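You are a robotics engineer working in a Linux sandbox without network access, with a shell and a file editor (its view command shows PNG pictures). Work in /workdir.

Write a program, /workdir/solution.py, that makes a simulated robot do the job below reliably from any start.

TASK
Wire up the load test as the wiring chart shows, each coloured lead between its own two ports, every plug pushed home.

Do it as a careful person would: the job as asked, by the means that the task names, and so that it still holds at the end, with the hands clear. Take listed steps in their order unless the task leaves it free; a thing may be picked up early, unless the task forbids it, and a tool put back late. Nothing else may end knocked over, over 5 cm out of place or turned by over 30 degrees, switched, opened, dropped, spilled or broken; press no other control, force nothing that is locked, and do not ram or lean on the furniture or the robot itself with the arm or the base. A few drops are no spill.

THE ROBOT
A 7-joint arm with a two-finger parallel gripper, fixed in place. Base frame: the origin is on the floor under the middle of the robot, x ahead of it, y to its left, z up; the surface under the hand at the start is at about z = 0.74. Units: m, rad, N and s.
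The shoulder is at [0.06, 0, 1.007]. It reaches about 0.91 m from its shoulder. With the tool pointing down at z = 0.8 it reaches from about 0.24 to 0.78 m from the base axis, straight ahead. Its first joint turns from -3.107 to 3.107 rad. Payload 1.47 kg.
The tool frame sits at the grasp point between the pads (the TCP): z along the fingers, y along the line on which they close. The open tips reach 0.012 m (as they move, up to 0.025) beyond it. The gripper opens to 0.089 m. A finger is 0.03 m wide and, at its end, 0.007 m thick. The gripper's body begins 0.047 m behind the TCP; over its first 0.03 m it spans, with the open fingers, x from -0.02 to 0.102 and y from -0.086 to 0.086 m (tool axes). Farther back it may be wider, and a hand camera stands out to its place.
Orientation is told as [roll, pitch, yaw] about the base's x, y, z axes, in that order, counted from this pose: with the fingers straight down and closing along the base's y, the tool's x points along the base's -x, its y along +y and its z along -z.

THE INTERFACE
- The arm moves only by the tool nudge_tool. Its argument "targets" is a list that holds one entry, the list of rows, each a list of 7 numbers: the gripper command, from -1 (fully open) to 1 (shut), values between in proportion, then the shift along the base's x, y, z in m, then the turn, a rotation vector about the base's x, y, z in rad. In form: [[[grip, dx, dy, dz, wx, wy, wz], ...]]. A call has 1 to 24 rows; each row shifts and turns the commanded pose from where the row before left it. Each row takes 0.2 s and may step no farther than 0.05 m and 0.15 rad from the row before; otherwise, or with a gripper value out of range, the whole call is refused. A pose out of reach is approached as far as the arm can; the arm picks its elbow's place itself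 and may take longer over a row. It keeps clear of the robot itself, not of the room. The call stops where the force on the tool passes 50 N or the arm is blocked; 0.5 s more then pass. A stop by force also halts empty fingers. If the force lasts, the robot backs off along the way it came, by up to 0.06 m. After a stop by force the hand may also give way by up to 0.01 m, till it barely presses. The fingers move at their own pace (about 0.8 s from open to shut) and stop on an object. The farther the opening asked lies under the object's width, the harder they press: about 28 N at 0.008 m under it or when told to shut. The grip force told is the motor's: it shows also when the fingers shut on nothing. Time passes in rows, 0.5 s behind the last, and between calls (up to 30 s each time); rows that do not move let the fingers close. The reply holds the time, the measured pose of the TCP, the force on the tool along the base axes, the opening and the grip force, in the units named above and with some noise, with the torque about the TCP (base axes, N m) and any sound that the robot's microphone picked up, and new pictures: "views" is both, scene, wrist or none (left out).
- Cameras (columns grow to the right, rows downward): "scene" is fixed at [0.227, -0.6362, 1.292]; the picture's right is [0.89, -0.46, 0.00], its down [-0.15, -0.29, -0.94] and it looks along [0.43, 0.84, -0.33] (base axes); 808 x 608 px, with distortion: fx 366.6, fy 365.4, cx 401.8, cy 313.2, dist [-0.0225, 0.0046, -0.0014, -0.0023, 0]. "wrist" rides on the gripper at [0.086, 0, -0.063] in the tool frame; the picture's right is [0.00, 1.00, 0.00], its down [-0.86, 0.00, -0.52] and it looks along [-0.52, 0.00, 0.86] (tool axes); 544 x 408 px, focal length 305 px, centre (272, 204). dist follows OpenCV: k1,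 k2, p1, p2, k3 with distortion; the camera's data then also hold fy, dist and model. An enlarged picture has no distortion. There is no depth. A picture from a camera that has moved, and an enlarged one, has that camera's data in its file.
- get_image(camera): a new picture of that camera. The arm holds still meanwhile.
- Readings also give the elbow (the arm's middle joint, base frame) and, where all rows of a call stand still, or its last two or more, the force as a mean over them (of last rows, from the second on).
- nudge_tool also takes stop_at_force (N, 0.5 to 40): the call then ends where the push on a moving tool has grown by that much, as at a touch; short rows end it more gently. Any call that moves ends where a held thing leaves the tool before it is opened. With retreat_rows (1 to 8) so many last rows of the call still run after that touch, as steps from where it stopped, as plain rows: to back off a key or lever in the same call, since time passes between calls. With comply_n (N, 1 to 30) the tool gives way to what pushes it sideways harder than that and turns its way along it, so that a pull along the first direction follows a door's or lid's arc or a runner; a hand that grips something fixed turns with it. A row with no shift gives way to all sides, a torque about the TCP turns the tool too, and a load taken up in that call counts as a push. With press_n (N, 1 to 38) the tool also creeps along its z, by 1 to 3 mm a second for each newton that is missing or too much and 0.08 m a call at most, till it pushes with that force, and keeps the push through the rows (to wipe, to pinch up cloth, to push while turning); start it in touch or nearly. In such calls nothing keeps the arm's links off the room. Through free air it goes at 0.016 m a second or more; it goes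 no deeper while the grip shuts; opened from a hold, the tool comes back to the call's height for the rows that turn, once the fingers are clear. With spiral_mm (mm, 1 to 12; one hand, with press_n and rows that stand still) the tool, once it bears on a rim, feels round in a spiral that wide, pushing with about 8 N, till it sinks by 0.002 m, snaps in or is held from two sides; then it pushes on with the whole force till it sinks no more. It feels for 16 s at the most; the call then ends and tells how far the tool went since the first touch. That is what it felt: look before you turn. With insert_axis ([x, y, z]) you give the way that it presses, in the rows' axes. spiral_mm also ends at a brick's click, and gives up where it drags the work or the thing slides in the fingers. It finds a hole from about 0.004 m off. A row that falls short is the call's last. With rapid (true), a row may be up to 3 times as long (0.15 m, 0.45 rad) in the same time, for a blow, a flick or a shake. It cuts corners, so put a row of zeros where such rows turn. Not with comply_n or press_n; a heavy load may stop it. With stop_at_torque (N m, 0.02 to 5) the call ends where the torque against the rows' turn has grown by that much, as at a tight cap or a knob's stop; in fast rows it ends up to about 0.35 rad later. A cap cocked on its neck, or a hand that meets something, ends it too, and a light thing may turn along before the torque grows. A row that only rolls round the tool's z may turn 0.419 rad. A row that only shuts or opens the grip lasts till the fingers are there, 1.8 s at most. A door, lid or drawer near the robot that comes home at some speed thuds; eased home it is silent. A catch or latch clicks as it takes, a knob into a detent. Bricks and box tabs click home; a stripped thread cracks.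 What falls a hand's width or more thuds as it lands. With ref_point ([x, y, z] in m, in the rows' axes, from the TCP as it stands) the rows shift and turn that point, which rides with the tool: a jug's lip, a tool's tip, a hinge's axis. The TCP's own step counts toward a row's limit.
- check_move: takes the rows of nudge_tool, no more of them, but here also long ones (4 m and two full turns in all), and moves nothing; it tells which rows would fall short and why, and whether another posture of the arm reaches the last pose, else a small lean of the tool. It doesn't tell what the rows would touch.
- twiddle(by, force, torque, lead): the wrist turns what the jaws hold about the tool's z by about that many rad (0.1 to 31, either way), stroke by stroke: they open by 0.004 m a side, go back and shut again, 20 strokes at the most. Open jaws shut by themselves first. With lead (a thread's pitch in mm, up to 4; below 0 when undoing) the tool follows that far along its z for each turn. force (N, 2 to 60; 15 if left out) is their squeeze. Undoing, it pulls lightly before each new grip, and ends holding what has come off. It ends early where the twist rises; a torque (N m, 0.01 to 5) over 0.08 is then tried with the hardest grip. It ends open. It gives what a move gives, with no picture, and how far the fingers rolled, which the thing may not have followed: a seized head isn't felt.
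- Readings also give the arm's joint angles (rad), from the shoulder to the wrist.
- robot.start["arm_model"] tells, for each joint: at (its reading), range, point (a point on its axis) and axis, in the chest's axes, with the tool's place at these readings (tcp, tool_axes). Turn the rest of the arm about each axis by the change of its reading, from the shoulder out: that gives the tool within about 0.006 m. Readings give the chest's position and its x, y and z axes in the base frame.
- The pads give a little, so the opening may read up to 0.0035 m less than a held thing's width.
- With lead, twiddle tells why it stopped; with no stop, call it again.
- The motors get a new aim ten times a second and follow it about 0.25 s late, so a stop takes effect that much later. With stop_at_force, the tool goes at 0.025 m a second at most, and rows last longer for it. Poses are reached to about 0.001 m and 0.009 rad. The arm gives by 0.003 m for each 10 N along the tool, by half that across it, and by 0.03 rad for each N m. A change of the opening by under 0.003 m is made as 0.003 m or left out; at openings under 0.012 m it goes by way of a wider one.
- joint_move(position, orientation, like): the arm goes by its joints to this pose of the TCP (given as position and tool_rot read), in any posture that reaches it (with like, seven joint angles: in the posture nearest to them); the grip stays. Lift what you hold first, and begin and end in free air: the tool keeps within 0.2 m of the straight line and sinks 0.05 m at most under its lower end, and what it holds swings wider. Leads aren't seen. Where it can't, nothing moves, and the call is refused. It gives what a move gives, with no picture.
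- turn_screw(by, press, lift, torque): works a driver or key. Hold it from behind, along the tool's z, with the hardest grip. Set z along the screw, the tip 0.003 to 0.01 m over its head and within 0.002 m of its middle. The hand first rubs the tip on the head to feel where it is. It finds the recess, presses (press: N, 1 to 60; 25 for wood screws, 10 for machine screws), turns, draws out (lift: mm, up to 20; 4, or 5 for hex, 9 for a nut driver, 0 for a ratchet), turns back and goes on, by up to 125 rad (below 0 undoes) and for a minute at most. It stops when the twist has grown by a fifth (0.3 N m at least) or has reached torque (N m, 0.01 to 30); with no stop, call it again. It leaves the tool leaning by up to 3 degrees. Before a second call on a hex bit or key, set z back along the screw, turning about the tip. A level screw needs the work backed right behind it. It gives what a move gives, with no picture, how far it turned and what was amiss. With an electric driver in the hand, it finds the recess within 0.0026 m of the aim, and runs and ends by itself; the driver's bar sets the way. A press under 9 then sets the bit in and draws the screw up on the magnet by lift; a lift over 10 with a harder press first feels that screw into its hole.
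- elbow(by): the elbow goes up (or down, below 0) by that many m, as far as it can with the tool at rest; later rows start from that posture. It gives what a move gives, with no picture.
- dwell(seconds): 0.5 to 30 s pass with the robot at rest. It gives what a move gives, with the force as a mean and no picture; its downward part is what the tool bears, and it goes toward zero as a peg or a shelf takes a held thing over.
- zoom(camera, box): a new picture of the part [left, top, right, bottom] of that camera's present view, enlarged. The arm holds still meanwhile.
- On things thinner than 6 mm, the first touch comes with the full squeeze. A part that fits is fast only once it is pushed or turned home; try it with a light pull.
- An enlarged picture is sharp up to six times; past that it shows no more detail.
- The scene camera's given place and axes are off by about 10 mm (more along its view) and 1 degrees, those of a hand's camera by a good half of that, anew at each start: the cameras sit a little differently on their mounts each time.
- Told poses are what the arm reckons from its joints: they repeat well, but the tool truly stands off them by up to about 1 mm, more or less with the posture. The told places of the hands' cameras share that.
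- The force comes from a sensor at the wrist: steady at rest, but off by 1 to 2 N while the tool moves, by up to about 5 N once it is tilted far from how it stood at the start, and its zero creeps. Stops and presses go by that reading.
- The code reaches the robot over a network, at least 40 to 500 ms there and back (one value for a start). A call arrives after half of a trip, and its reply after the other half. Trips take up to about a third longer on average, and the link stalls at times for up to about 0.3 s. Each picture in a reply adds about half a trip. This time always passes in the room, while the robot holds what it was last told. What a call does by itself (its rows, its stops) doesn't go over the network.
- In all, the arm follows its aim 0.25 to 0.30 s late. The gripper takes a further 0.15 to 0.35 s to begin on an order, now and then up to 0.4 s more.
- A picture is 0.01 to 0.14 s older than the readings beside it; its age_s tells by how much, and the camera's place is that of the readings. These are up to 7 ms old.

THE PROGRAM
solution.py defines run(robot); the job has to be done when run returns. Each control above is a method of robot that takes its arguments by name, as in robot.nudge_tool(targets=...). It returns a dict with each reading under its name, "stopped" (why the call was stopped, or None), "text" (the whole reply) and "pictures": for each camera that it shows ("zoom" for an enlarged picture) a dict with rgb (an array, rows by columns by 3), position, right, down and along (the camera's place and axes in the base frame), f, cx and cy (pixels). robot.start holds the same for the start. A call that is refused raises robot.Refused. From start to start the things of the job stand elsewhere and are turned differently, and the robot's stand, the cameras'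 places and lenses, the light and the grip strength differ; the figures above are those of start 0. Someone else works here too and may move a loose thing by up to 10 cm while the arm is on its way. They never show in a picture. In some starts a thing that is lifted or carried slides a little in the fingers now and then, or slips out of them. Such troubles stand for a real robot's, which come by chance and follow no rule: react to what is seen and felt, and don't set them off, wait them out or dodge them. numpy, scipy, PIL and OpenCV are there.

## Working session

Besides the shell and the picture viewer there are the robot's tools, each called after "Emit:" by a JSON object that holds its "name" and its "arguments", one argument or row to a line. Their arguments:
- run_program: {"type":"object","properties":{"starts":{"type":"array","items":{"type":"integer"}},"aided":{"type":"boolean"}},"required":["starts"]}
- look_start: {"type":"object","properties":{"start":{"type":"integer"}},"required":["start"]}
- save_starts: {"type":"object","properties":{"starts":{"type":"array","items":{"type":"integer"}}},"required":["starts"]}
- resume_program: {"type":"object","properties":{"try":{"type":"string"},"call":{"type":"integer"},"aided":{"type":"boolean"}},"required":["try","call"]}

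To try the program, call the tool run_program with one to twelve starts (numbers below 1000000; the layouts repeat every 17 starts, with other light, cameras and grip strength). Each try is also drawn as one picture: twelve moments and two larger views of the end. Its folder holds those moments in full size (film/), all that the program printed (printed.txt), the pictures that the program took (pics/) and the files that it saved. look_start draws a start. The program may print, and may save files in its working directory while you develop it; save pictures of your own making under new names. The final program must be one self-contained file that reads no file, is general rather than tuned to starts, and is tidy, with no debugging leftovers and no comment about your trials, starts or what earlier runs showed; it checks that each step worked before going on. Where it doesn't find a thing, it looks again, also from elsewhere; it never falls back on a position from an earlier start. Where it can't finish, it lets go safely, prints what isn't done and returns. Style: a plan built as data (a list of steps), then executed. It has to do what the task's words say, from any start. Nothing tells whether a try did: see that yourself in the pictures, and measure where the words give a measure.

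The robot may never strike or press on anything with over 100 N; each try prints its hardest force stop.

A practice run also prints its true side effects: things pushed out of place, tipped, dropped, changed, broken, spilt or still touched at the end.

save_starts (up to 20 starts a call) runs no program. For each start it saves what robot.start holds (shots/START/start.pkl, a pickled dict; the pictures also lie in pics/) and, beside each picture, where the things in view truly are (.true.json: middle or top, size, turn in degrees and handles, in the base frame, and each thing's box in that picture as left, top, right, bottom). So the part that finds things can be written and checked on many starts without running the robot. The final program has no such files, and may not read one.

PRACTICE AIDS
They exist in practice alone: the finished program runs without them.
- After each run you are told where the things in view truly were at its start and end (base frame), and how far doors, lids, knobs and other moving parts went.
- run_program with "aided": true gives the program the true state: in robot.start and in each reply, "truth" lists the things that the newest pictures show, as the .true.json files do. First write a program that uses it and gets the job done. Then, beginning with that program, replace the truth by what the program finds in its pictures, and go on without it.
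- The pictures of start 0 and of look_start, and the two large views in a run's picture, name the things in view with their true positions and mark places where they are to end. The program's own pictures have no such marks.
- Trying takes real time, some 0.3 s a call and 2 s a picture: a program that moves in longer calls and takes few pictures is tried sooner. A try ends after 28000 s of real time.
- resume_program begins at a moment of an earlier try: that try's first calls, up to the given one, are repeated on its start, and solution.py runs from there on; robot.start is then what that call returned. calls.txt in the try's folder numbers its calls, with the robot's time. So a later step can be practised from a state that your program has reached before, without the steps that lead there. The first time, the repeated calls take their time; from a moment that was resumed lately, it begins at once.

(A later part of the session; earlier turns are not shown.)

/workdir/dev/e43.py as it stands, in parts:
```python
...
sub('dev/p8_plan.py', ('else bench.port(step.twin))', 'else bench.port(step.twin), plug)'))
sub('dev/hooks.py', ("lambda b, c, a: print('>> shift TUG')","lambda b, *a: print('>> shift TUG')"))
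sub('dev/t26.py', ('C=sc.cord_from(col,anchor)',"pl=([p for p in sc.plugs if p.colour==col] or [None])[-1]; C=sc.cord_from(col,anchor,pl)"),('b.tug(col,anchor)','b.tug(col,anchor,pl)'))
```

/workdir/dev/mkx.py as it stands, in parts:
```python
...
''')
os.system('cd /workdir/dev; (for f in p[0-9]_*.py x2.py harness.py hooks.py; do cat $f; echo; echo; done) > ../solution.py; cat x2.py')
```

```bash
cd /workdir && sed -n 480,900p solution.py
```

```text
    return best if readings.count(best) >= 4 else None

def read_chart(hand, row):
    """The colour of the lead that the chart shows at each port."""
    hand.aim_jaws(FULL_OPENING)
    for along, distance, tilt in ((0.34, 0.44, 65), (0.36, 0.40, 60), (0.30, 0.48, 58), (0.38, 0.42, 70)):
        axes = tool_axes(row.yaw, np.radians(tilt))
        hand.travel(looking_at(row.point(along, -CHART_BEHIND, 0.25), distance, axes))
        if colours := chart_lines(hand.look(), row):
            return colours
    raise Trouble("the wiring chart could not be read")

PIN_LENGTH = 0.018
BODY_LENGTH = 0.031
BODY_RADIUS = 0.0062
CONE_LENGTH = 0.010
CORD_RADIUS = 0.002
CORD_LENGTH = 0.46
LYING_BELOW_PORTS = 0.041
MISFIT_LIMIT = 0.27

@dataclass(eq=False)
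class Plug:
    """A plug: the middle of its body's front and the direction of its pin."""
    colour: str
    front: np.ndarray
    axis: np.ndarray
    misfit: float = 0.0

    @property
    def middle(self):
        return self.front - self.axis * BODY_LENGTH / 2

    @property
    def tip(self):
        return self.front + self.axis * PIN_LENGTH

    @property
    def rear(self):
        return self.front - self.axis * (BODY_LENGTH + CONE_LENGTH)

    @property
    def yaw(self):
        return np.arctan2(self.axis[1], self.axis[0])

    def sight(self, eye, points):
        """For each ray: where along the axis it passes nearest, how near, and the cotangent of their angle."""
        rays = points - eye
        rays /= np.linalg.norm(rays, axis=-1, keepdims=True)
        cosine, offset = rays @ self.axis, eye - self.front
        square = np.maximum(1 - cosine ** 2, 0.01)
        along = (offset @ self.axis - cosine * (rays @ offset)) / square
        gap = np.abs(np.cross(rays, self.axis) @ offset) / np.sqrt(square)
        return along, gap, np.abs(cosine) / np.sqrt(square)

    def outline(self, eye, points, soft):
        """How far the body and the cord's end cover these points for the eye, from 0 to 1."""
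        along, gap, slant = self.sight(eye, points)
        bulge = slant * np.sqrt(np.maximum(BODY_RADIUS ** 2 - gap ** 2, 0))
        body = np.minimum(BODY_RADIUS - gap, BODY_LENGTH / 2 + bulge - np.abs(along + BODY_LENGTH / 2))
        radius = np.interp(-along - BODY_LENGTH, [0, CONE_LENGTH, CONE_LENGTH + 0.002], [0.0048, 0.0028, CORD_RADIUS])
        tail = np.minimum(radius - gap, -along - BODY_LENGTH / 2)
        return 0.5 + 0.5 * np.tanh(np.maximum(body, tail) / soft)

def fit_plug(guess, patches, level):
    """The plug near the guess that looks like the patches; from two of them its height over `level` is fitted too."""
    def plug_at(x):
        rise = x[3:] if len(patches) > 1 else np.zeros(2)
        axis = unit(heading(x[2] / 0.02) + UP * (rise[0] - rise[1]) / BODY_LENGTH)
        return Plug(guess.colour, np.array([x[0], x[1], level + rise.mean()]) + axis * BODY_LENGTH / 2, axis)

    def evidence(plug, patch):
        near = patch.valid & (np.linalg.norm(patch.points - plug.middle, axis=-1) < 0.05)
        points, own, cover = patch.points[near], patch.share(plug.colour)[near], patch.cover[near]
        along, gap, _ = plug.sight(patch.eye, points)
        keep = (gap < 0.011) & (along > -0.052) & (along < 0.028)
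        other = (patch.colour[near] != COLOURS.index("black")) & (cover - own > 0.15)
        pin = (gap < 0.0035) & (along > -0.001) & (along < PIN_LENGTH + 0.004) & (plug.colour == "black")
        keep &= ~other & ~pin
        return patch, points[keep], own[keep]

    def errors(x, seen, soft):
        plug = plug_at(x)
        misses = [(plug.outline(patch.eye, points, soft * patch.cell) - own) * patch.cell * 1000
                  for patch, points, own in seen]
        return np.concatenate([*misses, x[3:] / 0.002])

    x = np.array([*guess.middle[:2], guess.yaw * 0.02, 0.0, 0.0])
    for soft in (2.5, 1.0):
        seen = [evidence(plug_at(x), patch) for patch in patches]
        x = least_squares(errors, x, args=(seen, soft), x_scale=0.001, ftol=1e-3, max_nfev=25).x
    plug = plug_at(x)
    seen = [evidence(plug, patch) for patch in patches]
    area = sum((plug.outline(patch.eye, points, patch.cell) * patch.cell ** 2).sum() for patch, points, _ in seen)
    plug.misfit = (errors(x, seen, 1.0)[:-2] ** 2).sum() / (area * 1e6 + 1e-9) if area > 0.00025 * len(seen) else 1.0
    return plug

def plugs_in(patch, colour, level):
    """The plugs of this colour that lie in the patch, the best match first."""
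    share = patch.share(colour)
    thickness = blur(cv2.distanceTransform((share > 0.4).astype(np.uint8), cv2.DIST_L2, 5), 0.002 / patch.cell)
    strip = np.stack(np.meshgrid(np.arange(-0.014, 0.015, 0.002), [-0.004, 0, 0.004]), axis=-1).reshape(-1, 2)
    plugs = []
    for _ in range(6):
        (column, line), radius = peak(thickness)
        if radius * patch.cell < 0.003:
            break
        cv2.circle(thickness, (round(column), round(line)), int(0.014 / patch.cell), 0.0, -1)
        middle = patch.points[round(line), round(column)]
        fills = {}
        for yaw in np.radians(np.arange(0, 180, 10)):
            cells = patch.cells(middle + strip @ [heading(yaw), heading(yaw + np.pi / 2)])
            fills[yaw] = ndimage.map_coordinates(share, cells.T[::-1], order=1).mean()
        axis = heading(max(fills, key=fills.get))
        plugs += [fit_plug(Plug(colour, middle + way * axis * BODY_LENGTH / 2, way * axis), [patch], level)
                  for way in (1, -1)]
    return [group[0] for group in grouped(plugs, 0.012)]

def grouped(plugs, distance):
    """The well matching plugs in groups that lie at the same place, the best of each group first."""
    groups = []
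    for plug in sorted(plugs, key=lambda plug: plug.misfit):
        near = [group for group in groups if np.linalg.norm(group[0].middle - plug.middle) < distance]
        if plug.misfit < MISFIT_LIMIT:
            near[0].append(plug) if near else groups.append([plug])
    return groups

def bench_patch(view, row, middle, reach, cell):
    """The bench in front of the panels within `reach` of a point, at the height of a lying plug."""
    steps = np.arange(-reach, reach, cell)
    outs = row.out(middle) + steps
    origin = row.point(row.along(middle), 0.0, -LYING_BELOW_PORTS)
    return Patch(view, grid(origin, row.right, -row.inward, steps, outs[(outs > 0.0) & (outs < 0.38)]), cell)

def mouth_from_above(view, row, port):
    """A filled port's place, from the upper part of its white ring."""
    angles = np.radians(np.arange(-25, 206, 10))[:, None]
    arc = RING_RADII[1] * (np.cos(angles) * row.right + np.sin(angles) * UP)
    shifts = itertools.product(np.arange(-0.003, 0.003, 0.00025), np.arange(-0.006, 0.006, 0.00025))
    places = np.array([row.point(PORT_ALONG[port] + along, out) for along, out in shifts])
    on, inside, outside = (view.sample(places[:, None] + scale * arc).min(axis=-1) for scale in (1.0, 0.85, 1.2))
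    return places[np.clip(on - np.maximum(inside, outside), -20, 20).sum(axis=1).argmax()]

def standing_out(view, row, port, colour):
    """How far a port's plug stands out from home, seen from above; None if it is not seen there."""
    cell = 0.0005
    mouth = mouth_from_above(view, row, port)
    across, outs = np.meshgrid(np.arange(-0.04, 0.04, cell), np.arange(0.02, 0.09, cell))
    patch = Patch(view, grid(mouth, row.right, -row.inward, across[0], outs[:, 0]), cell)
    zone = (np.abs(across) < 0.009) & (outs > 0.024) & (outs < 0.06)
    if patch.valid[zone].mean() < 0.9:
        return None
    own = (patch.cover > 0.2) & ((patch.colour == COLOURS.index("black")) == (colour == "black"))
    points, own = patch.points[zone], own[zone]

    def misfit(shift):
        plug = Plug(colour, mouth + np.array(shift) @ [-row.inward, row.right], row.inward)
        outline = plug.outline(patch.eye, points, cell)
        return ((outline - own) ** 2).sum() / outline.sum()

    best = min(itertools.product(np.arange(-0.003, PIN_LENGTH, cell), np.arange(-6, 7) * cell), key=misfit)
    return best[0] if misfit(best) < 0.6 else None

RAISED = 0.007

def local_to(points, place, yaw):
    """The points' places ahead of and beside a place."""
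    return ((points - place) @ np.stack([heading(yaw), heading(yaw + np.pi / 2)], axis=1)).T

class Scene:
    """The loose plugs, and as points all that may be in the fingers' way, from several views of the bench."""

    def __init__(self, patches, row, seated):
        self.row = row
        self.level = row.origin[2] - LYING_BELOW_PORTS
        self.plugs, sightings = [], []
        for colour in COLOURS:
            seen = [(patch, plug) for patch in patches for plug in plugs_in(patch, colour, self.level)]
            groups = grouped([plug for _, plug in seen if row.out(plug.middle) > 0.015], 0.015)
            groups.sort(key=lambda group: sum(plug.misfit - MISFIT_LIMIT for plug in group))
            groups = groups[:2 - list(seated.values()).count(colour)]
            self.plugs += [group[0] for group in groups]
            sightings += [(patch, plug) for patch, plug in seen if any(plug in group for group in groups)]
        parts = self.cords(patches, sightings)
        for plug in self.plugs:
            body = grid(plug.front, -plug.axis, heading(plug.yaw + np.pi / 2),
                        np.arange(0, 0.037, 0.002), np.arange(-0.005, 0.006, 0.002)).reshape(-1, 3)
            parts.append((plug.colour, np.concatenate([body, np.linspace(plug.front, plug.tip, 18)])))
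        for port, colour in seated.items():
            body = grid(row.point(PORT_ALONG[port]), -row.inward, row.right,
                        np.arange(0, 0.046, 0.001), np.arange(-0.005, 0.006, 0.002))
            stub = np.linspace(row.point(PORT_ALONG[port], 0.046), row.point(PORT_ALONG[port], 0.06), 14)
            parts.append((colour, np.concatenate([body.reshape(-1, 3), stub])))
        self.points = np.concatenate([points for _, points in parts])
        self.colours = np.repeat([colour for colour, _ in parts], [len(points) for _, points in parts])
        self.raised = self.points[:, 2] > self.level + RAISED

    def cords(self, patches, sightings):
        """For each colour, the points in space that show this colour in all views that see them."""
        flat = grid(self.row.point(0.0, 0.0, -LYING_BELOW_PORTS), self.row.right, -self.row.inward,
                    np.arange(-0.2, 0.9, 0.002), np.arange(0.014, 0.36, 0.002))
        heights = np.arange(-0.008, 0.05, 0.004)
        common = np.full((len(heights), *flat.shape[:2]), 255, np.uint8)
        views = np.zeros(common.shape, np.uint8)
        for patch in patches:
            marks = np.zeros(patch.valid.shape, np.uint8)
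            plugs = [plug for source, plug in sightings if source is patch]
            for bit, colour in enumerate(COLOURS):
                shown = patch.share(colour) > (0.62 if colour == "black" else 0.45)
                for plug in (plug for plug in plugs if colour in (plug.colour, "black")):
                    near = shown & (np.linalg.norm(patch.points - plug.middle, axis=-1) < 0.045)
                    along, gap, _ = plug.sight(patch.eye, patch.points[near])
                    shown[near] = (gap > np.where(along < 0.006, 0.009, 0.004)) | (np.abs(along + 0.008) > 0.03)
                marks |= cv2.dilate(shown.astype(np.uint8), np.ones((3, 3))) << bit
            marks[~patch.valid | (self.row.out(patch.points) < 0.012)] = 255
            for layer, height in enumerate(heights):
                cells = patch.cells(flat + UP * height).astype(np.float32)
                seen = cv2.remap(marks, cells, None, cv2.INTER_NEAREST, borderValue=255)
                common[layer] &= seen
                views[layer] += seen != 255
        parts = []
        for bit, colour in enumerate(COLOURS):
            filled = (common >> bit & 1) * (views >= 2)
            count = filled.sum(axis=0)
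            height = np.tensordot(heights, filled, 1)[count > 1] / count[count > 1]
            parts.append((colour, flat[count > 1] + height[:, None] * UP))
        return parts

    def cord_behind(self, plug):
        """Places and headings (towards the plug) along the first stretch of its cord, where that lies low."""
        own = self.points[(self.colours == plug.colour) & ~self.raised]
        place, yaw, trail, lost = plug.rear, plug.yaw, [], 0
        while len(trail) < 14 and lost < 3:
            place = place - 0.008 * heading(yaw)
            ahead, beside = local_to(own, place, yaw)
            near = (np.abs(ahead) < 0.005) & (np.abs(beside) < 0.007)
            lost = 0 if near.any() else lost + 1
            if near.any():
                place = place + beside[near].mean() * heading(yaw + np.pi / 2)
                yaw -= 0.6 * np.arctan2(beside[near].mean(), 0.008)
                trail.append((place, yaw))
        return trail

    def cord_from(self, colour, anchor, plug):
        """Places on a cord, each with the heading towards its far end (at the plug, if seen) and the length to it."""
        points = self.points[self.colours == colour][::2]
        if len(points) < 20:
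            return []
        gaps = np.linalg.norm(points[:, None, :2] - points[:, :2], axis=-1)
        hops = (gaps + (gaps > 0.02)) * (gaps < 0.07)  # A hop over a hidden stretch costs a whole metre more.
        costs = dijkstra(hops, indices=np.linalg.norm(points - anchor, axis=1).argmin())
        farness = -np.linalg.norm(points - plug.tip, axis=1) if plug else np.where(np.isfinite(costs), costs, 0.0) % 1
        beyond = dijkstra(hops, indices=farness.argmax())
        places = []
        for index in np.flatnonzero(np.isfinite(beyond))[::3]:
            near = gaps[index] < 0.017
            if near.sum() > 10 and points[index, 2] < self.level + 0.028:
                spread = (points[near] - points[near].mean(axis=0))[:, :2]
                way = np.linalg.svd(spread)[2][0]
                way *= -np.sign((beyond[near] % 1) @ spread @ way)
                places.append((points[gaps[index] < 0.007].mean(axis=0), np.arctan2(way[1], way[0]), beyond[index] % 1))
        return places

    def along_cord(self, colour):
        return Clutter(self.points, self.raised, self.colours == colour)

    def around(self, plug):
        """What lies near a plug, without the plug itself and its cord's first stretch."""
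        own = np.array([*np.linspace(plug.tip, plug.rear, 12), *(place for place, _ in self.cord_behind(plug))])
        near = np.linalg.norm(self.points - plug.middle, axis=1) < 0.3
        points, raised = self.points[near], self.raised[near]
        mine = (self.colours[near] == plug.colour) & ~raised
        mine &= np.linalg.norm(points[:, None, :2] - own[:, :2], axis=-1).min(axis=1) < 0.007
        return Clutter(points[~mine], raised[~mine])

@dataclass
class Clutter:
    """Points of things that may be in the way, which of them stand off the bench, and which are to be gripped."""
    points: np.ndarray
    raised: np.ndarray
    wanted: np.ndarray = False

    def under_fingers(self, place, yaw, opening):
        """How much would be under or between fingers that came down here; raised cords between them count less."""
        ahead, beside = np.abs(local_to(self.points, place, yaw))
        between = beside < opening / 2 - 0.001
        weight = np.where(self.raised & between, 0.1, 1.0) * ~(self.wanted & between)
        return weight[(ahead < 0.017) & (beside < opening / 2 + 0.008)].sum()

    def over_plug(self, plug, margin=0.0):
        """How much stands in the way of taking a plug and lifting it."""
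        ahead, beside = local_to(self.points, plug.front - GRIP_BEHIND_FRONT * plug.axis, plug.yaw)
        fingers = (np.abs(ahead) < 0.017 + margin) & (np.abs(beside) < PICK_OPENING / 2 + 0.008 + margin)
        above = self.raised & (np.abs(ahead - 0.002) < 0.042 + margin) & (np.abs(beside) < 0.009 + margin)
        return np.maximum(fingers, above * np.where(np.abs(ahead - 0.004) < 0.021 + margin, 1.0, 0.2)).sum()

FINGERTIP = np.array([0.0, 0.0, 0.025])
GRIP_BEHIND_FRONT = 0.021
PICK_OPENING = 0.020

@dataclass
class Hold:
    """A plug in the jaws: its pin's tip in the tool frame and the tool's tilt at which the pin is level."""
    tip: np.ndarray
    tilt: float

    @property
    def axis(self):
        return np.array([-np.cos(self.tilt), 0.0, np.sin(self.tilt)])

    def pose(self, tip, yaw, lean=0.0, dip=0.0):
        axes = tool_axes(yaw, self.tilt - dip, lean)
        return Pose(tip - axes @ self.tip, axes)

    def slid(self, ahead, deeper, tilt):
        """The hold after a shift and a turn about the middle of the pads."""
        pivot = self.tip - (PIN_LENGTH + GRIP_BEHIND_FRONT) * self.axis
        return Hold(pivot + [-ahead, 0.0, deeper] + turn([0.0, tilt, 0.0]) @ (self.tip - pivot), self.tilt + tilt)

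def hold_of(plug, pose):
    tip, axis = (plug.tip - pose.place) @ pose.axes, plug.axis @ pose.axes
    return Hold(tip * [1, 0, 1], np.arctan2(axis[2], -axis[0]))

def held_edges(view, pose, hold):
    """Where the eye sees the held plug's shoulders and its pin's end against the bench, in the tool frame."""
    cell = 0.0002
    along, across = np.arange(-0.034, 0.03, cell), np.arange(-24, 25) * cell
    strip = view.sample(grid(pose.point(hold.tip * [1, 0, 1]), pose.axes[:, 1], pose.axes @ hold.axis, across, along))
    sides = np.log(strip.min(axis=-1)[:, np.abs(np.abs(across) - 0.0035) < 0.0007].mean(axis=1) + 15)
    rise = ndimage.gaussian_filter1d(sides, 5, order=1) * (along < 0.012)
    shoulder = int(rise.argmax())
    if rise[shoulder] < 0.02:
        return []
    slope = np.abs(ndimage.gaussian_filter(np.log(strip.mean(axis=-1) + 15), (3, 1), order=(0, 1)))
    walls = slope[shoulder + 20:shoulder + 38].mean(axis=0)
    middle = 10 + int(np.argmax(np.minimum(walls[:-20], walls[20:]) * np.hanning(len(walls) - 20) ** 0.3))
    fall = ndimage.gaussian_filter1d(slope[:, middle - 10:middle + 11].mean(axis=1), 4, order=1)
    end = shoulder + 28 + int(fall[shoulder + 28:shoulder + 110].argmin())
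    marks = [shoulder, end] if fall[end] < -0.001 else [shoulder]
    return [hold.tip * [1, 0, 1] + [0.0, across[middle], 0.0] + along[mark] * hold.axis for mark in marks]

def refined(hold, eye, edges):
    """The likeliest hold near this one that shows these edges."""
    rays = [unit((edge - eye) * [1, 0, 1]) for edge in edges]

    def errors(x):
        tried = hold.slid(*x)
        shoulder = tried.tip - PIN_LENGTH * tried.axis + 0.005 * np.cross([0.0, -1.0, 0.0], tried.axis)
        misses = [np.cross(ray, spot - eye)[1] - size
                  for ray, spot, size in zip(rays, (shoulder, tried.tip), (0.0, 0.0008))]
        return np.concatenate([np.array(misses) / 0.0002, x / [0.003, 0.0012, 0.06]])

    found = hold.slid(*least_squares(errors, np.zeros(3), x_scale=[0.001, 0.001, 0.02]).x)
    return Hold(found.tip * [1, 0, 1] + edges[-1] * [0, 1, 0], found.tilt)

HOVER = 0.055
CARRY = 0.035
CORD_OPENING = 0.014
FULL_PUSH = 40.0
INSTRUMENT_TOP = 0.89
HAND_CORNERS = np.array([[x, side * y, z] for side in (-1, 1) for x, y, z in (
    (-0.022, 0.088, -0.045), (0.104, 0.088, -0.045), (-0.03, 0.088, -0.10), (0.12, 0.04, -0.064),
    (-0.016, 0.04, -0.02), (0.016, 0.04, -0.02), (-0.015, 0.02, 0.025), (0.015, 0.02, 0.025))])

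def on_bench(spot, axes, opening, level):
    """The pose in which the fingertips just touch the bench on both sides of a spot."""
    lowest = 0.015 * abs(axes[2, 0]) + (opening / 2 + 0.005) * abs(axes[2, 1])
    rise = level - BODY_RADIUS + lowest - spot[2]
    ahead = unit(axes[:, 0] * [1, 1, 0])
    aside = axes[:, 2] - (axes[:, 2] @ ahead) * ahead
    return Pose(spot + rise * aside / aside[2] - axes @ FINGERTIP, axes)

@dataclass
class Spot:
    """A place at which a lead could be gripped, and the pull that would follow."""
    place: np.ndarray
    yaw: float
    opening: float
    from_plug: float
    pull: np.ndarray = None

class Bench:
    """The work at the bench. `seated` holds each filled port's colour, `snapped` the ports where a snap was heard."""

    def __init__(self, hand, row):
        self.hand, self.row = hand, row
        self.level = row.origin[2] - LYING_BELOW_PORTS
        self.seated = {}
        self.snapped = set()
        self.handled = []
        self.doubts = 0
        self.scene = None

    def port(self, index, out=0.0, up=0.0):
        return self.row.point(PORT_ALONG[index], out, up)

    def possible(self, pose):
        """Whether the arm reaches a pose with the hand clear of the instruments."""
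        corners = pose.point(HAND_CORNERS)
        return pose.slack > 0.012 and np.all((self.row.out(corners) > 0.004) | (corners[:, 2] > INSTRUMENT_TOP))

    def from_near_end(self, stops):
        """Stops that are listed from left to right, in the order that begins near the hand."""
        return stops[::1 if self.row.along(self.hand.pose.place) < PORT_ALONG[-1] / 2 else -1]

    def look_down_from(self, eye):
        hand = self.hand
        twist = wrap(self.row.yaw - azimuth(eye))
        side = hand.side if abs(twist) < 0.35 else np.sign(twist)
        axes = tool_axes(azimuth(eye) + side * max(side * twist, 0.17), np.radians(-6))
        hand.aim_jaws(FULL_OPENING)
        hand.travel(within_reach(Pose(eye - axes @ CAMERA_PLACE, axes)), floor=0.93)

    def survey(self, variant):
        """Maps the bench from six places; each variant uses other places."""
        row = self.row
        stations = np.array([(-0.04, 0.20), (0.10, 0.27), (0.26, 0.19), (0.42, 0.27), (0.58, 0.19), (0.72, 0.26)])
        stations += [(0.0, 0.0), (0.07, -0.07), (-0.07, -0.07), (0.08, 0.05), (-0.08, 0.05)][variant % 5]
        patches = []
        for along, out in self.from_near_end(stations):
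            self.look_down_from(row.point(along, out, 0.28))
```

```bash
cd /workdir && sed -n 900,1420p solution.py
```

```text
            self.look_down_from(row.point(along, out, 0.28))
            view = self.hand.look()
            patches.append(bench_patch(view, row, row.point(row.along(view.place), 0.15), 0.27, 0.001))
        self.scene = Scene(patches, row, self.seated)

    def lean_for(self, hold, port):
        """The least lean of the hand with which the arm can push a plug in, or None."""
        for lean in np.radians([0, 8, -8, 16, -16, 24, -24]):
            if hold.pose(self.port(port, -0.035), self.row.yaw, lean).slack > 0.015:
                return lean
        return None

    def swing(self, plug, port):
        """By how much the last joint's range falls short between a plug and its port; the elbow must make that up."""
        twists = wrap(plug.yaw - azimuth(plug.middle)), wrap(self.row.yaw - azimuth(self.port(port, 0.03)))
        return max(min(max(twists), -min(twists)) + 0.1, 0.0)

    def showing(self, hold, port, lean):
        """The pose that holds a plug in front of its port with the pin dipped towards the bench."""
        return within_reach(hold.pose(self.port(port, 0.10, CARRY), self.row.yaw, lean, hold.tilt + np.radians(12)))

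    def route(self, plug, port):
        """The poses from the most upright grasp of a plug to its port; empty if the arm cannot take it there."""
        for tilt, lean in sorted(itertools.product([8, 12, 16, 20, 24], [0, 5, -5, 10, -10]),
                                 key=lambda angles: angles[0] + 2 * abs(angles[1])):
            axes = tool_axes(plug.yaw, max(np.radians(tilt) + np.arcsin(plug.axis[2]), 0.0), np.radians(lean))
            spot = plug.front - GRIP_BEHIND_FRONT * plug.axis
            grasp = on_bench(spot, axes, PICK_OPENING, max(self.level, spot[2] - 0.004))
            hold = hold_of(plug, grasp)
            spin = grasp.twist - hold.pose(self.port(port), self.row.yaw).twist
            one_side = self.swing(plug, port) < 2 * WRIST_SWING and abs(spin) < 2.4
            if one_side and self.possible(grasp) and (lean := self.lean_for(hold, port)) is not None:
                pushed = hold.pose(self.port(port, -0.03), self.row.yaw, lean)
                return [grasp, grasp.shifted(UP * HOVER), self.showing(hold, port, lean), pushed]
        return []

    def measure(self, plug, port):
        """Views the plug from two places, the second of them over its grasp."""
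        hand = self.hand
        route = self.route(plug, port)
        hover = route[0].shifted(UP * HOVER)
        asides = [within_reach(hover.shifted(UP * 0.02 + heading(plug.yaw + np.pi / 2) * way)) for way in (0.06, -0.06)]
        aside = max(asides, key=lambda pose: min(self.row.out(pose.place), 0.08) + min(pose.slack, 0.05))
        hand.aim_jaws(PICK_OPENING)
        if not hand.travel(aside, then=[hover, *route], floor=0.85):
            raise Trouble("the arm cannot take the plug from where it lies")
        patches = [bench_patch(hand.look(), self.row, plug.middle, 0.07, 0.0005)]
        hand.move(hover)
        patches.append(bench_patch(hand.look(), self.row, plug.middle, 0.07, 0.0005))
        flat = fit_plug(plug, patches[1:], self.level)
        free = fit_plug(flat, patches, self.level)
        found = free if free.middle[2] > self.level + 0.0028 and free.misfit < 0.15 else flat
        if found.misfit > MISFIT_LIMIT or np.linalg.norm(found.middle - plug.middle) > 0.015:
            raise Trouble("the plug is not where it was seen")
        return found

    def lower(self, pose, force=4.0):
        """Lowers the fingers to a pose on the bench, and returns how far above it they came to rest."""
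        hand = self.hand
        if not hand.move(pose.shifted(UP * 0.025), pose.shifted(UP * 0.006), step=0.005, stop_at_force=force + 3):
            hand.move(pose.shifted(-UP * 0.003), step=0.0015, stop_at_force=force)
        touch = hand.pose.place[2] - pose.place[2]
        hand.move(hand.pose.shifted(UP * 0.0005))
        return touch

    def straddle(self, plug, grasp):
        """Lowers the fingers beside a plug and returns how far above the grasp they touched.

        Where things lie next to the plug, the fingers land ahead of it and sweep them aside as they slide back.
        """
        hand, clutter = self.hand, self.scene.around(plug)
        spot, way = plug.front - GRIP_BEHIND_FRONT * plug.axis, heading(plug.yaw)
        landings = [ahead for ahead in (0.0, 0.012, 0.024, 0.036) if self.possible(grasp.shifted(ahead * way))]
        landings.sort(key=lambda ahead: clutter.under_fingers(spot + ahead * way, plug.yaw, PICK_OPENING) + 400 * ahead)
        for ahead, allowed in [(ahead, 0.003) for ahead in landings] + [(0.0, 0.005)]:
            if (touch := self.lower(grasp.shifted(ahead * way))) < allowed:
                if ahead:
                    end, clear = grasp.at_height(hand.pose.place[2]), UP * 0.0007
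                    hand.creep(hand.pose.shifted(clear), end.shifted(clear), end, step=0.002)
                return touch
            hand.move(hand.pose.shifted(UP * 0.02))
        raise Trouble("something is under the fingers")

    def pick(self, plug, port):
        hand = self.hand
        plug = self.measure(plug, port)
        route = self.route(plug, port)
        if not route:
            raise Trouble("the arm cannot take the plug from where it lies")
        touch = self.straddle(plug, route[0])
        hand.set_jaws(0.0)
        hand.rest()
        self.check_grip()
        return hold_of(plug, hand.pose.shifted(-UP * (min(touch, 0.001) + 0.0008)))

    def holds_plug(self):
        return 0.0105 < self.hand.opening < 0.0142

    def check_grip(self):
        if not self.holds_plug():
            raise Trouble("the plug is not in the jaws")

    def carry(self, *poses, within=0.006):
        stopped = self.hand.creep(*poses)
        self.check_grip()
        if stopped or not self.hand.pose.near(poses[-1], within):
            raise Trouble("the lead did not follow")

    def let_go(self):
        """Opens the jaws a little, rises away from the panels and then opens fully, so that no cord stays in them."""
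        hand = self.hand
        hand.set_jaws(PICK_OPENING)
        away = max(0.06 - self.row.out(hand.pose.place), 0.0) * -self.row.inward
        hand.creep(hand.pose.shifted(UP * 0.03 + away / 3))
        hand.creep(hand.pose.shifted(away).at_height(max(hand.pose.place[2], 0.86)))
        for opening in (0.05, FULL_OPENING):
            hand.rise(0.86)
            hand.set_jaws(opening)
        hand.rise(0.95)

    def inspect(self, hold, port, lean):
        """Sees how the plug sits in the jaws. A pin that is not found has moved, unless none is found any more."""
        hand = self.hand
        self.carry(self.showing(hold, port, lean))
        view = hand.zoom(hand.pose.point(hold.tip * [0.8, 0, 1]), 3)
        edges = held_edges(view, hand.pose, hold)
        self.doubts = self.doubts + 1 if len(edges) < 2 else 0
        if self.doubts in (1, 2):
            raise Trouble("the plug has moved in the jaws")
        return refined(hold, (view.place - hand.pose.place) @ hand.pose.axes, edges) if edges else hold

    def sight_port(self, hold, port, lean):
        """Brings the pin before the port and returns the port's place as the camera sees it from there."""
        hand, row = self.hand, self.row
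        self.carry(*(hold.pose(self.port(port, out, up), row.yaw, lean) for out, up in ((0.04, 0.02), (0.016, 0.0))))
        view = hand.zoom(self.port(port), 3)
        pixel, match = find_ring(view, row, self.port(port), 0.011, 0.0045)
        return view.on_plane(pixel, row.origin, row.inward) if match > 0.45 else self.port(port)

    def push(self, hold, port, entering):
        """Pushes the plug in step by step, giving way sideways, and unloads it; returns how deep it went.

        A socket keeps the plug on its axis, so a hand that strays from that axis has missed it.
        """
        hand, row = self.hand, self.row
        self.snapped.discard(port)
        hand.rest(2)
        zero, start, aim, snapped = hand.force, hand.pose.place, hand.pose.place, False
        for _ in range(30):
            force = hand.force - zero
            push, depth = -force @ row.inward, -row.out(hand.pose.point(hold.tip))
            strayed = np.linalg.norm(np.cross(hand.pose.place - start, row.inward)) > 0.0035 + 0.0001 * push
            if snapped or strayed or depth > 0.03 or push > (FULL_PUSH if depth > 0.007 else entering):
                break
            shift = row.inward * (0.0035 if depth > 0.007 else 0.0025) + (force + push * row.inward) * 0.0002
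            stopped = hand.nudge(shift, 0 * shift, 0 * shift)
            aim, snapped = hand.pose.place if stopped else aim + shift, "snap" in hand.heard
            if stopped:
                break
        hand.nudge(*[(hand.pose.place - aim) * 0.45] * 2)
        if snapped or "snap" in hand.heard:
            self.snapped.add(port)
        elif strayed:
            raise Trouble("the plug has moved in the jaws")
        return depth

    def at_port(self, port, gap, tilt):
        """The hold and the pose for gripping a plug that stands out of its port by `gap`."""
        axis = Hold(np.zeros(3), tilt).axis
        hold = Hold(FINGERTIP + axis * (PIN_LENGTH + GRIP_BEHIND_FRONT) + 0.011 * np.cross(axis, [0, 1, 0]), tilt)
        lean = self.lean_for(hold, port) or 0.0
        return hold, hold.pose(self.port(port, gap - PIN_LENGTH), self.row.yaw, lean)

    def push_again(self, port, hold, pose):
        """Grips a plug that is part way in afresh, so that it lies as the socket holds it, and pushes."""
        hand = self.hand
        hand.set_jaws(0.018)
        hand.creep(pose, step=0.003)
        if not hand.pose.near(pose, 0.004):
            raise Trouble("something is in the fingers' way")
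        hand.set_jaws(0.0)
        if hand.opening < 0.005:
            del self.seated[port]
        self.check_grip()
        self.push(hold, port, FULL_PUSH)

    def insert(self, colour, hold, port):
        """Takes the held plug into its port."""
        hand, row = self.hand, self.row
        lean = self.lean_for(hold, port) or 0.0
        self.carry(hand.pose.at_height(hold.pose(self.port(port, 0.0, CARRY), row.yaw).place[2]))
        for attempt, rise in enumerate((0.0, 0.0, 0.002, -0.002)):
            hold = self.inspect(hold, port, lean)
            if not 0.0 < hold.tilt < 0.6 or (lean := self.lean_for(hold, port)) is None:
                raise Trouble("the plug has turned in the jaws")
            target = self.sight_port(hold, port, lean)
            for out in np.array([0.0055, 0.0025]) + np.linalg.norm(target - self.port(port)):
                self.carry(hold.pose(target + UP * rise - out * row.inward, row.yaw, lean), within=0.003)
            depth = self.push(hold, port, 14 + 3 * attempt)
            if port in self.snapped or depth > 0.007 or not self.holds_plug():
                self.seated[port] = colour
                if port not in self.snapped and self.holds_plug():
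                    self.push_again(port, *self.at_port(port, 0.007, max(hold.tilt, np.radians(8))))
                return
            ray = unit(hold.tip - CAMERA_PLACE)
            hold = Hold(hold.tip + ray * (0.0015 - depth) / (hand.pose.axes @ ray @ row.inward), hold.tilt)
            self.carry(hand.pose.shifted(-0.02 * row.inward))
        raise Trouble("the pin did not find the socket")

    def plug_in(self, plug, port):
        try:
            hold = self.pick(plug, port)
            try:
                self.insert(plug.colour, hold, port)
            except Trouble:
                if self.holds_plug():
                    self.put_down(plug, hold)
                raise
        finally:
            self.let_go()

    def gap_at(self, port):
        """How far a port's plug stands out from home; None if it is not seen there from any of three places."""
        for aside in (0.0, 0.03, -0.03):
            self.look_down_from(self.port(port, 0.085, 0.25) + aside * self.row.right)
            gap = standing_out(self.hand.zoom(self.port(port, 0.04), 2.5), self.row, port, self.seated[port])
            if gap is not None:
                return gap
        return None

    def press_home(self, port, gap):
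        """Pushes home a plug that stands out of its port."""
        hold, pose = self.at_port(port, gap, np.radians(8))
        self.hand.aim_jaws(0.018)
        above = pose.shifted(UP * 0.04 - 0.015 * self.row.inward)
        if not self.hand.travel(above, then=[pose.shifted(0.025 * self.row.inward)], floor=0.93):
            raise Trouble("the arm does not reach the plug")
        try:
            self.push_again(port, hold, pose)
        finally:
            self.let_go()

    def free_place(self, plug, clutter, port, least, most):
        """Where, between these distances from its place, the plug could best lie to be taken next."""
        options = []
        twist = wrap(plug.yaw - self.row.yaw)
        aims = 0.0, np.clip(twist, -0.6, 0.6), 0.3 * np.sign(wrap(self.row.yaw - azimuth(self.port(port))))
        yaws = {plug.yaw + np.clip(aim - twist, -1.7, 1.7) for aim in aims}
        for radius, bearing, yaw in itertools.product(np.linspace(least, most, 7), np.arange(16) * np.pi / 8, yaws):
            middle = plug.middle * [1, 1, 0] + radius * heading(bearing) + UP * self.level
            lying = Plug(plug.colour, middle + heading(yaw) * BODY_LENGTH / 2, heading(yaw))
            out, off = self.row.out(middle), abs(self.row.along(middle) - PORT_ALONG[port])
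            crossed = sum(clutter.under_fingers(spot, yaw, 0.0) > 8 for spot in np.linspace(plug.middle, middle, 6)[2:])
            cost = (clutter.over_plug(lying, 0.002) + 0.3 * clutter.over_plug(lying, 0.01) + 3 * crossed + 100 * radius
                    + 30 * off + 5 * abs(wrap(yaw - self.row.yaw)) + 40 * self.swing(lying, port)
                    + 1000 * max(0.075 - out, out - 0.19, 0.0))
            options.append((cost, lying))
        options.sort(key=lambda option: option[0])
        return next((lying for _, lying in options if self.route(lying, port)), options[0][1])

    def put_down(self, plug, hold):
        """Lays the held plug on a free place nearby."""
        hand = self.hand
        axis = unit(hand.pose.axes @ hold.axis * [1, 1, 0])
        held = Plug(plug.colour, hand.pose.point(hold.tip) - axis * PIN_LENGTH, axis)
        port = int(np.abs(PORT_ALONG - self.row.along(held.middle)).argmin())
        route = self.route(self.free_place(held, self.scene.around(plug), port, 0.0, 0.08), port)
        pose = route[0] if route else on_bench(held.middle, hand.pose.axes, 0.0, self.level)
        hand.creep(pose.at_height(hand.pose.place[2]))
        self.lower(hand.pose.at_height(pose.place[2]))

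    def handle(self, spots, clutter):
        """The freest grasp at one of the spots, and that spot; places that were handled before count less."""
        angles = (3, 0), (12, 0), (25, 0), (3, 15), (3, -15), (20, 20), (20, -20)
        options = []
        for spot in spots:
            close, wide = (clutter.under_fingers(spot.place, spot.yaw, spot.opening + more) for more in (0.0, 0.008))
            for tilt, lean in angles if spot.opening > CORD_OPENING else angles[:3]:
                axes = tool_axes(spot.yaw, np.radians(tilt), np.radians(lean))
                pose = on_bench(spot.place, axes, spot.opening, self.level)
                if close < 80 and self.possible(pose):
                    repeats = sum(np.linalg.norm(pose.place - other) < 0.012 for other in self.handled)
                    cost = close + 0.2 * wide + 100 * spot.from_plug + 0.3 * (tilt + abs(lean)) + 20 * repeats
                    options.append((cost, pose, spot))
        if not options:
            raise Trouble("the lead lies where the hand cannot take it")
        return min(options, key=lambda option: option[0])[1:]

    def draw(self, grasp, opening, goal):
        """Grips a lead and draws it along just over the bench."""
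        hand, goal = self.hand, within_reach(goal)
        self.handled.append(grasp.place)
        hand.aim_jaws(opening)
        if not any(hand.travel(grasp.shifted(UP * HOVER), stops, floor=0.85) for stops in ([grasp, goal], [grasp])):
            raise Trouble("the arm does not reach the lead")
        try:
            if self.lower(grasp, 6.0) > 0.006:
                raise Trouble("something is under the fingers")
            hand.set_jaws(0.0)
            if hand.opening < 0.0015:
                raise Trouble("the lead is not in the jaws")
            hand.creep(hand.pose.shifted(UP * 0.012), goal.shifted(UP * 0.012))
            self.lower(hand.pose.at_height(goal.place[2] + 0.002))
        finally:
            self.let_go()

    def shift(self, plug, port):
        """Draws a plug that cannot be taken where it lies to a free place."""
        places = [(plug.front - back * plug.axis, plug.yaw, PICK_OPENING) for back in (0.02, 0.01, 0.03, 0.0, 0.04)]
        places += [(place, yaw, CORD_OPENING) for place, yaw in self.scene.cord_behind(plug)[1:]]
        clutter = self.scene.around(plug)
        grasp, spot = self.handle([Spot(*place, np.linalg.norm(place[0] - plug.middle)) for place in places], clutter)
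        lying = self.free_place(plug, clutter, port, 0.03, 0.10)
        spin = turn(UP * wrap(lying.yaw - plug.yaw))
        self.draw(grasp, spot.opening, Pose(lying.middle + spin @ (grasp.place - plug.middle), spin @ grasp.axes))

    def tug(self, colour, anchor, plug):
        """Pulls a cord back along itself towards its end at the anchor, to bring its other plug out of a tangle."""
        row, spots = self.row, []
        for place, yaw, beyond in self.scene.cord_from(colour, anchor, plug):
            goals = [place - pull * unit(heading(yaw) + 0.5 * row.inward) for pull in (0.11, 0.08, 0.05)]
            goals = [goal + row.inward * (row.out(goal) - np.clip(row.out(goal), 0.10, 0.27)) for goal in goals]
            goals = [goal for goal in goals if np.linalg.norm(goal - anchor) < CORD_LENGTH - beyond]
            if goals and beyond > 0.05:
                facing = row.yaw + wrap(2 * (yaw - row.yaw)) / 2
                spots.append(Spot(place, facing, CORD_OPENING, beyond, goals[0] - place))
        grasp, spot = self.handle(spots, self.scene.along_cord(colour))
        self.draw(grasp, spot.opening, grasp.shifted(spot.pull))

HOME_WITHIN = 0.0028
MOST_PRESSES = 4
MOST_ROUNDS = 80

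@dataclass
class Step:
    """A plug of this colour is to be pushed home in this port; the lead's other end belongs in `twin`."""
    port: int
    colour: str
    twin: int
    done: bool = False
    shifts: int = 0
    setbacks: int = 0
    tries_here: int = 0
    presses: int = 0

    def __str__(self):
        return f"the {self.colour} lead in the {PORTS[self.port][0]}'s {PORTS[self.port][1]} port"

def make_plan(chart):
    pairs = itertools.permutations(range(len(chart)), 2)
    return [Step(port, chart[port], twin) for port, twin in pairs if chart[port] == chart[twin]]

def cord_path(start, start_way, end, end_way):
    """Points of a smooth curve as long as a cord that leaves its two ends in these directions."""
    t = np.linspace(0, 1, 60)[:, None]
    curves = [(1 - t) ** 3 * start + 3 * (1 - t) ** 2 * t * (start + pull * start_way)
              + 3 * (1 - t) * t ** 2 * (end + pull * end_way) + t ** 3 * end for pull in np.arange(0.02, 0.36, 0.01)]
    return min(curves, key=lambda curve: abs(np.linalg.norm(np.diff(curve, axis=0), axis=1).sum() - CORD_LENGTH))

def effort(bench, plug, port, twin):
    """How awkward it is to put this plug into this port now, and for the plugs that its cord will then cover."""
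    row = bench.row
    others = [other for other in bench.scene.plugs if other is not plug]
    mate = next((other for other in others if other.colour == plug.colour), None)
    plugged, far = (Plug(plug.colour, bench.port(end), row.inward) for end in (port, twin))
    far = mate or far
    path = cord_path(plugged.rear, -plugged.axis, far.rear, -far.axis)[:30 if mate else None]
    path = np.concatenate([np.linspace(bench.port(port), path[0], 6), path])
    cost = 2 * abs(row.along(plug.middle) - PORT_ALONG[port]) + bench.swing(plug, port)
    for other in others:
        gap = np.linalg.norm(path[:, None, :2] - np.linspace(other.tip, other.rear, 7)[:, :2], axis=-1).min()
        cost += np.clip((0.04 - gap) / 0.025, 0, 1)
    crossing = mate and (row.along(mate.middle) - row.along(plug.middle)) * (twin - port) < 0
    return cost + 0.7 * bool(crossing)

def easiest(bench, steps):
    """The step to do next, its plug and whether that can be taken where it lies; None if no plug is seen."""
    options = []
    for step, plug in itertools.product(steps, bench.scene.plugs):
        if plug.colour == step.colour:
            free = bench.scene.around(plug).over_plug(plug) <= min(5 + 25 * step.shifts, 100)
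            direct = free and step.tries_here < 2 and bool(bench.route(plug, step.port))
            cost = effort(bench, plug, step.port, step.twin) + 0.3 * step.setbacks
            options.append((cost + (0.9 + 0.1 * step.shifts) * (not direct), step, plug, direct))
    return min(options, key=lambda option: option[0])[1:] if options else None

def confirm(bench, step):
    """Looks whether the step's plug is home and presses it again if not; tells if it was left untouched."""
    presses = step.presses
    while step.port in bench.seated:
        gap = bench.gap_at(step.port)
        step.done = gap is not None and gap < HOME_WITHIN and (step.port in bench.snapped or step.presses >= 2)
        if step.done or step.presses >= MOST_PRESSES:
            break
        step.presses += 1
        with suppress(Trouble):
            bench.press_home(step.port, 0.007 if gap is None else gap)
    return step.presses == presses

def draw_clear(bench, step, plug):
    """Shifts the plug; tugs at its cord instead where the plug is not seen, cannot be shifted or stays entangled."""
    if plug and step.shifts % 3:
        with suppress(Trouble):
            return bench.shift(plug, step.port)
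    mates = [other.tip for other in bench.scene.plugs if other.colour == step.colour and other is not plug]
    return bench.tug(step.colour, mates[0] if mates else bench.port(step.twin), plug)

def advance(bench, step, plug, direct):
    """Plugs in and checks the result, or first draws the plug clear."""
    try:
        if direct:
            step.tries_here, step.presses = step.tries_here + 1, 0
            bench.plug_in(plug, step.port)
        else:
            step.tries_here, step.shifts = 0, step.shifts + 1
            draw_clear(bench, step, plug)
    except (Trouble, bench.hand.robot.Refused):
        step.setbacks += 1
    confirm(bench, step)

def review(bench, plan):
    """Looks at all plugs once more, since later work may have pulled at them; tells if none had to be touched."""
    return all([confirm(bench, step) for step in bench.from_near_end(plan)])

def execute(bench, plan):
    """Does the steps in the order that the lie of the leads favours, looking at the bench anew before each."""
    blind = 0
    for _ in range(MOST_ROUNDS):
        steps = [step for step in plan if step.port not in bench.seated]
        if not steps:
            if review(bench, plan):
                return
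            continue
        bench.survey(blind)
        choice = easiest(bench, steps)
        blind = 0 if choice else blind + 1
        if choice:
            advance(bench, *choice)
        elif blind > 12:
            break
        elif blind > 1:
            advance(bench, min(steps, key=lambda step: step.shifts), None, False)
    review(bench, plan)

def run(robot):
    hand, plan = Hand(robot), []
    try:
        hand.take_posture(hand.side, hand.pose.place)
        bench = Bench(hand, calibrate(hand, find_row(hand)))
        plan = make_plan(read_chart(hand, bench.row))
        execute(bench, plan)
        hand.take_posture(hand.side, hand.pose.place)
    except (Trouble, robot.Refused) as trouble:
        print(f"Stopped: {trouble}")
    if not plan:
        print("Not done: no lead is plugged in.")
    for step in plan:
        if not step.done:
            print(f"Not done, or not confirmed: {step}.")
```

```bash
cd /workdir && cat > dev/build.sh <<'EOF'
cd /workdir/dev
python - "$1" <<'PY'
import glob, re, sys
text = "\n\n\n".join(open(f).read().strip("\n") for f in sorted(glob.glob("p[0-9]_*.py"))) + "\n"
text = re.sub(r"\n{4,}", "\n\n\n", text)
if sys.argv[1] != "final":
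    text += "\n\n" + open("harness.py").read() + open("hooks.py").read()
open("../solution.py", "w").write(text)
PY
python -m py_compile ../solution.py && wc -l ../solution.py
EOF
cp solution.py /tmp/before.py; bash dev/build.sh final; diff -B /tmp/before.py solution.py && echo "same but for blank lines"; sed -n 20,45p solution.py; grep -n "open(\|truth\|pickle\|imwrite\|print(" solution.py; awk 'length>120' solution.py | wc -l; python -m pyflakes solution.py 2>&1 | head; cp solution.py v/final_029.py
```

```text
1421 ../solution.py
same but for blank lines
    ("supply", "+", "red", 0.145), ("supply", "-", "black", 0.190), ("supply", "EARTH", "green", 0.235),
    ("adapter", "IN +", "red", 0.321), ("adapter", "IN -", "black", 0.363), ("adapter", "EARTH", "green", 0.405),
    ("adapter", "OUT +", "red", 0.447), ("adapter", "OUT -", "black", 0.489),
    ("load", "+", "red", 0.615), ("load", "-", "black", 0.665),
]
PORT_ALONG = np.array([port[3] for port in PORTS])
PORT_HEIGHT = 0.047


class Trouble(Exception):
    """A step did not work."""


def unit(vector):
    return vector / np.linalg.norm(vector)


def heading(angle):
    return np.array([np.cos(angle), np.sin(angle), 0.0])


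def wrap(angle):
    return (angle + np.pi) % (2 * np.pi) - np.pi


def turn(vector):
1416:        print(f"Stopped: {trouble}")
1418:        print("Not done: no lead is plugged in.")
1421:            print(f"Not done, or not confirmed: {step}.")
0
python3.13: No module named pyflakes
```

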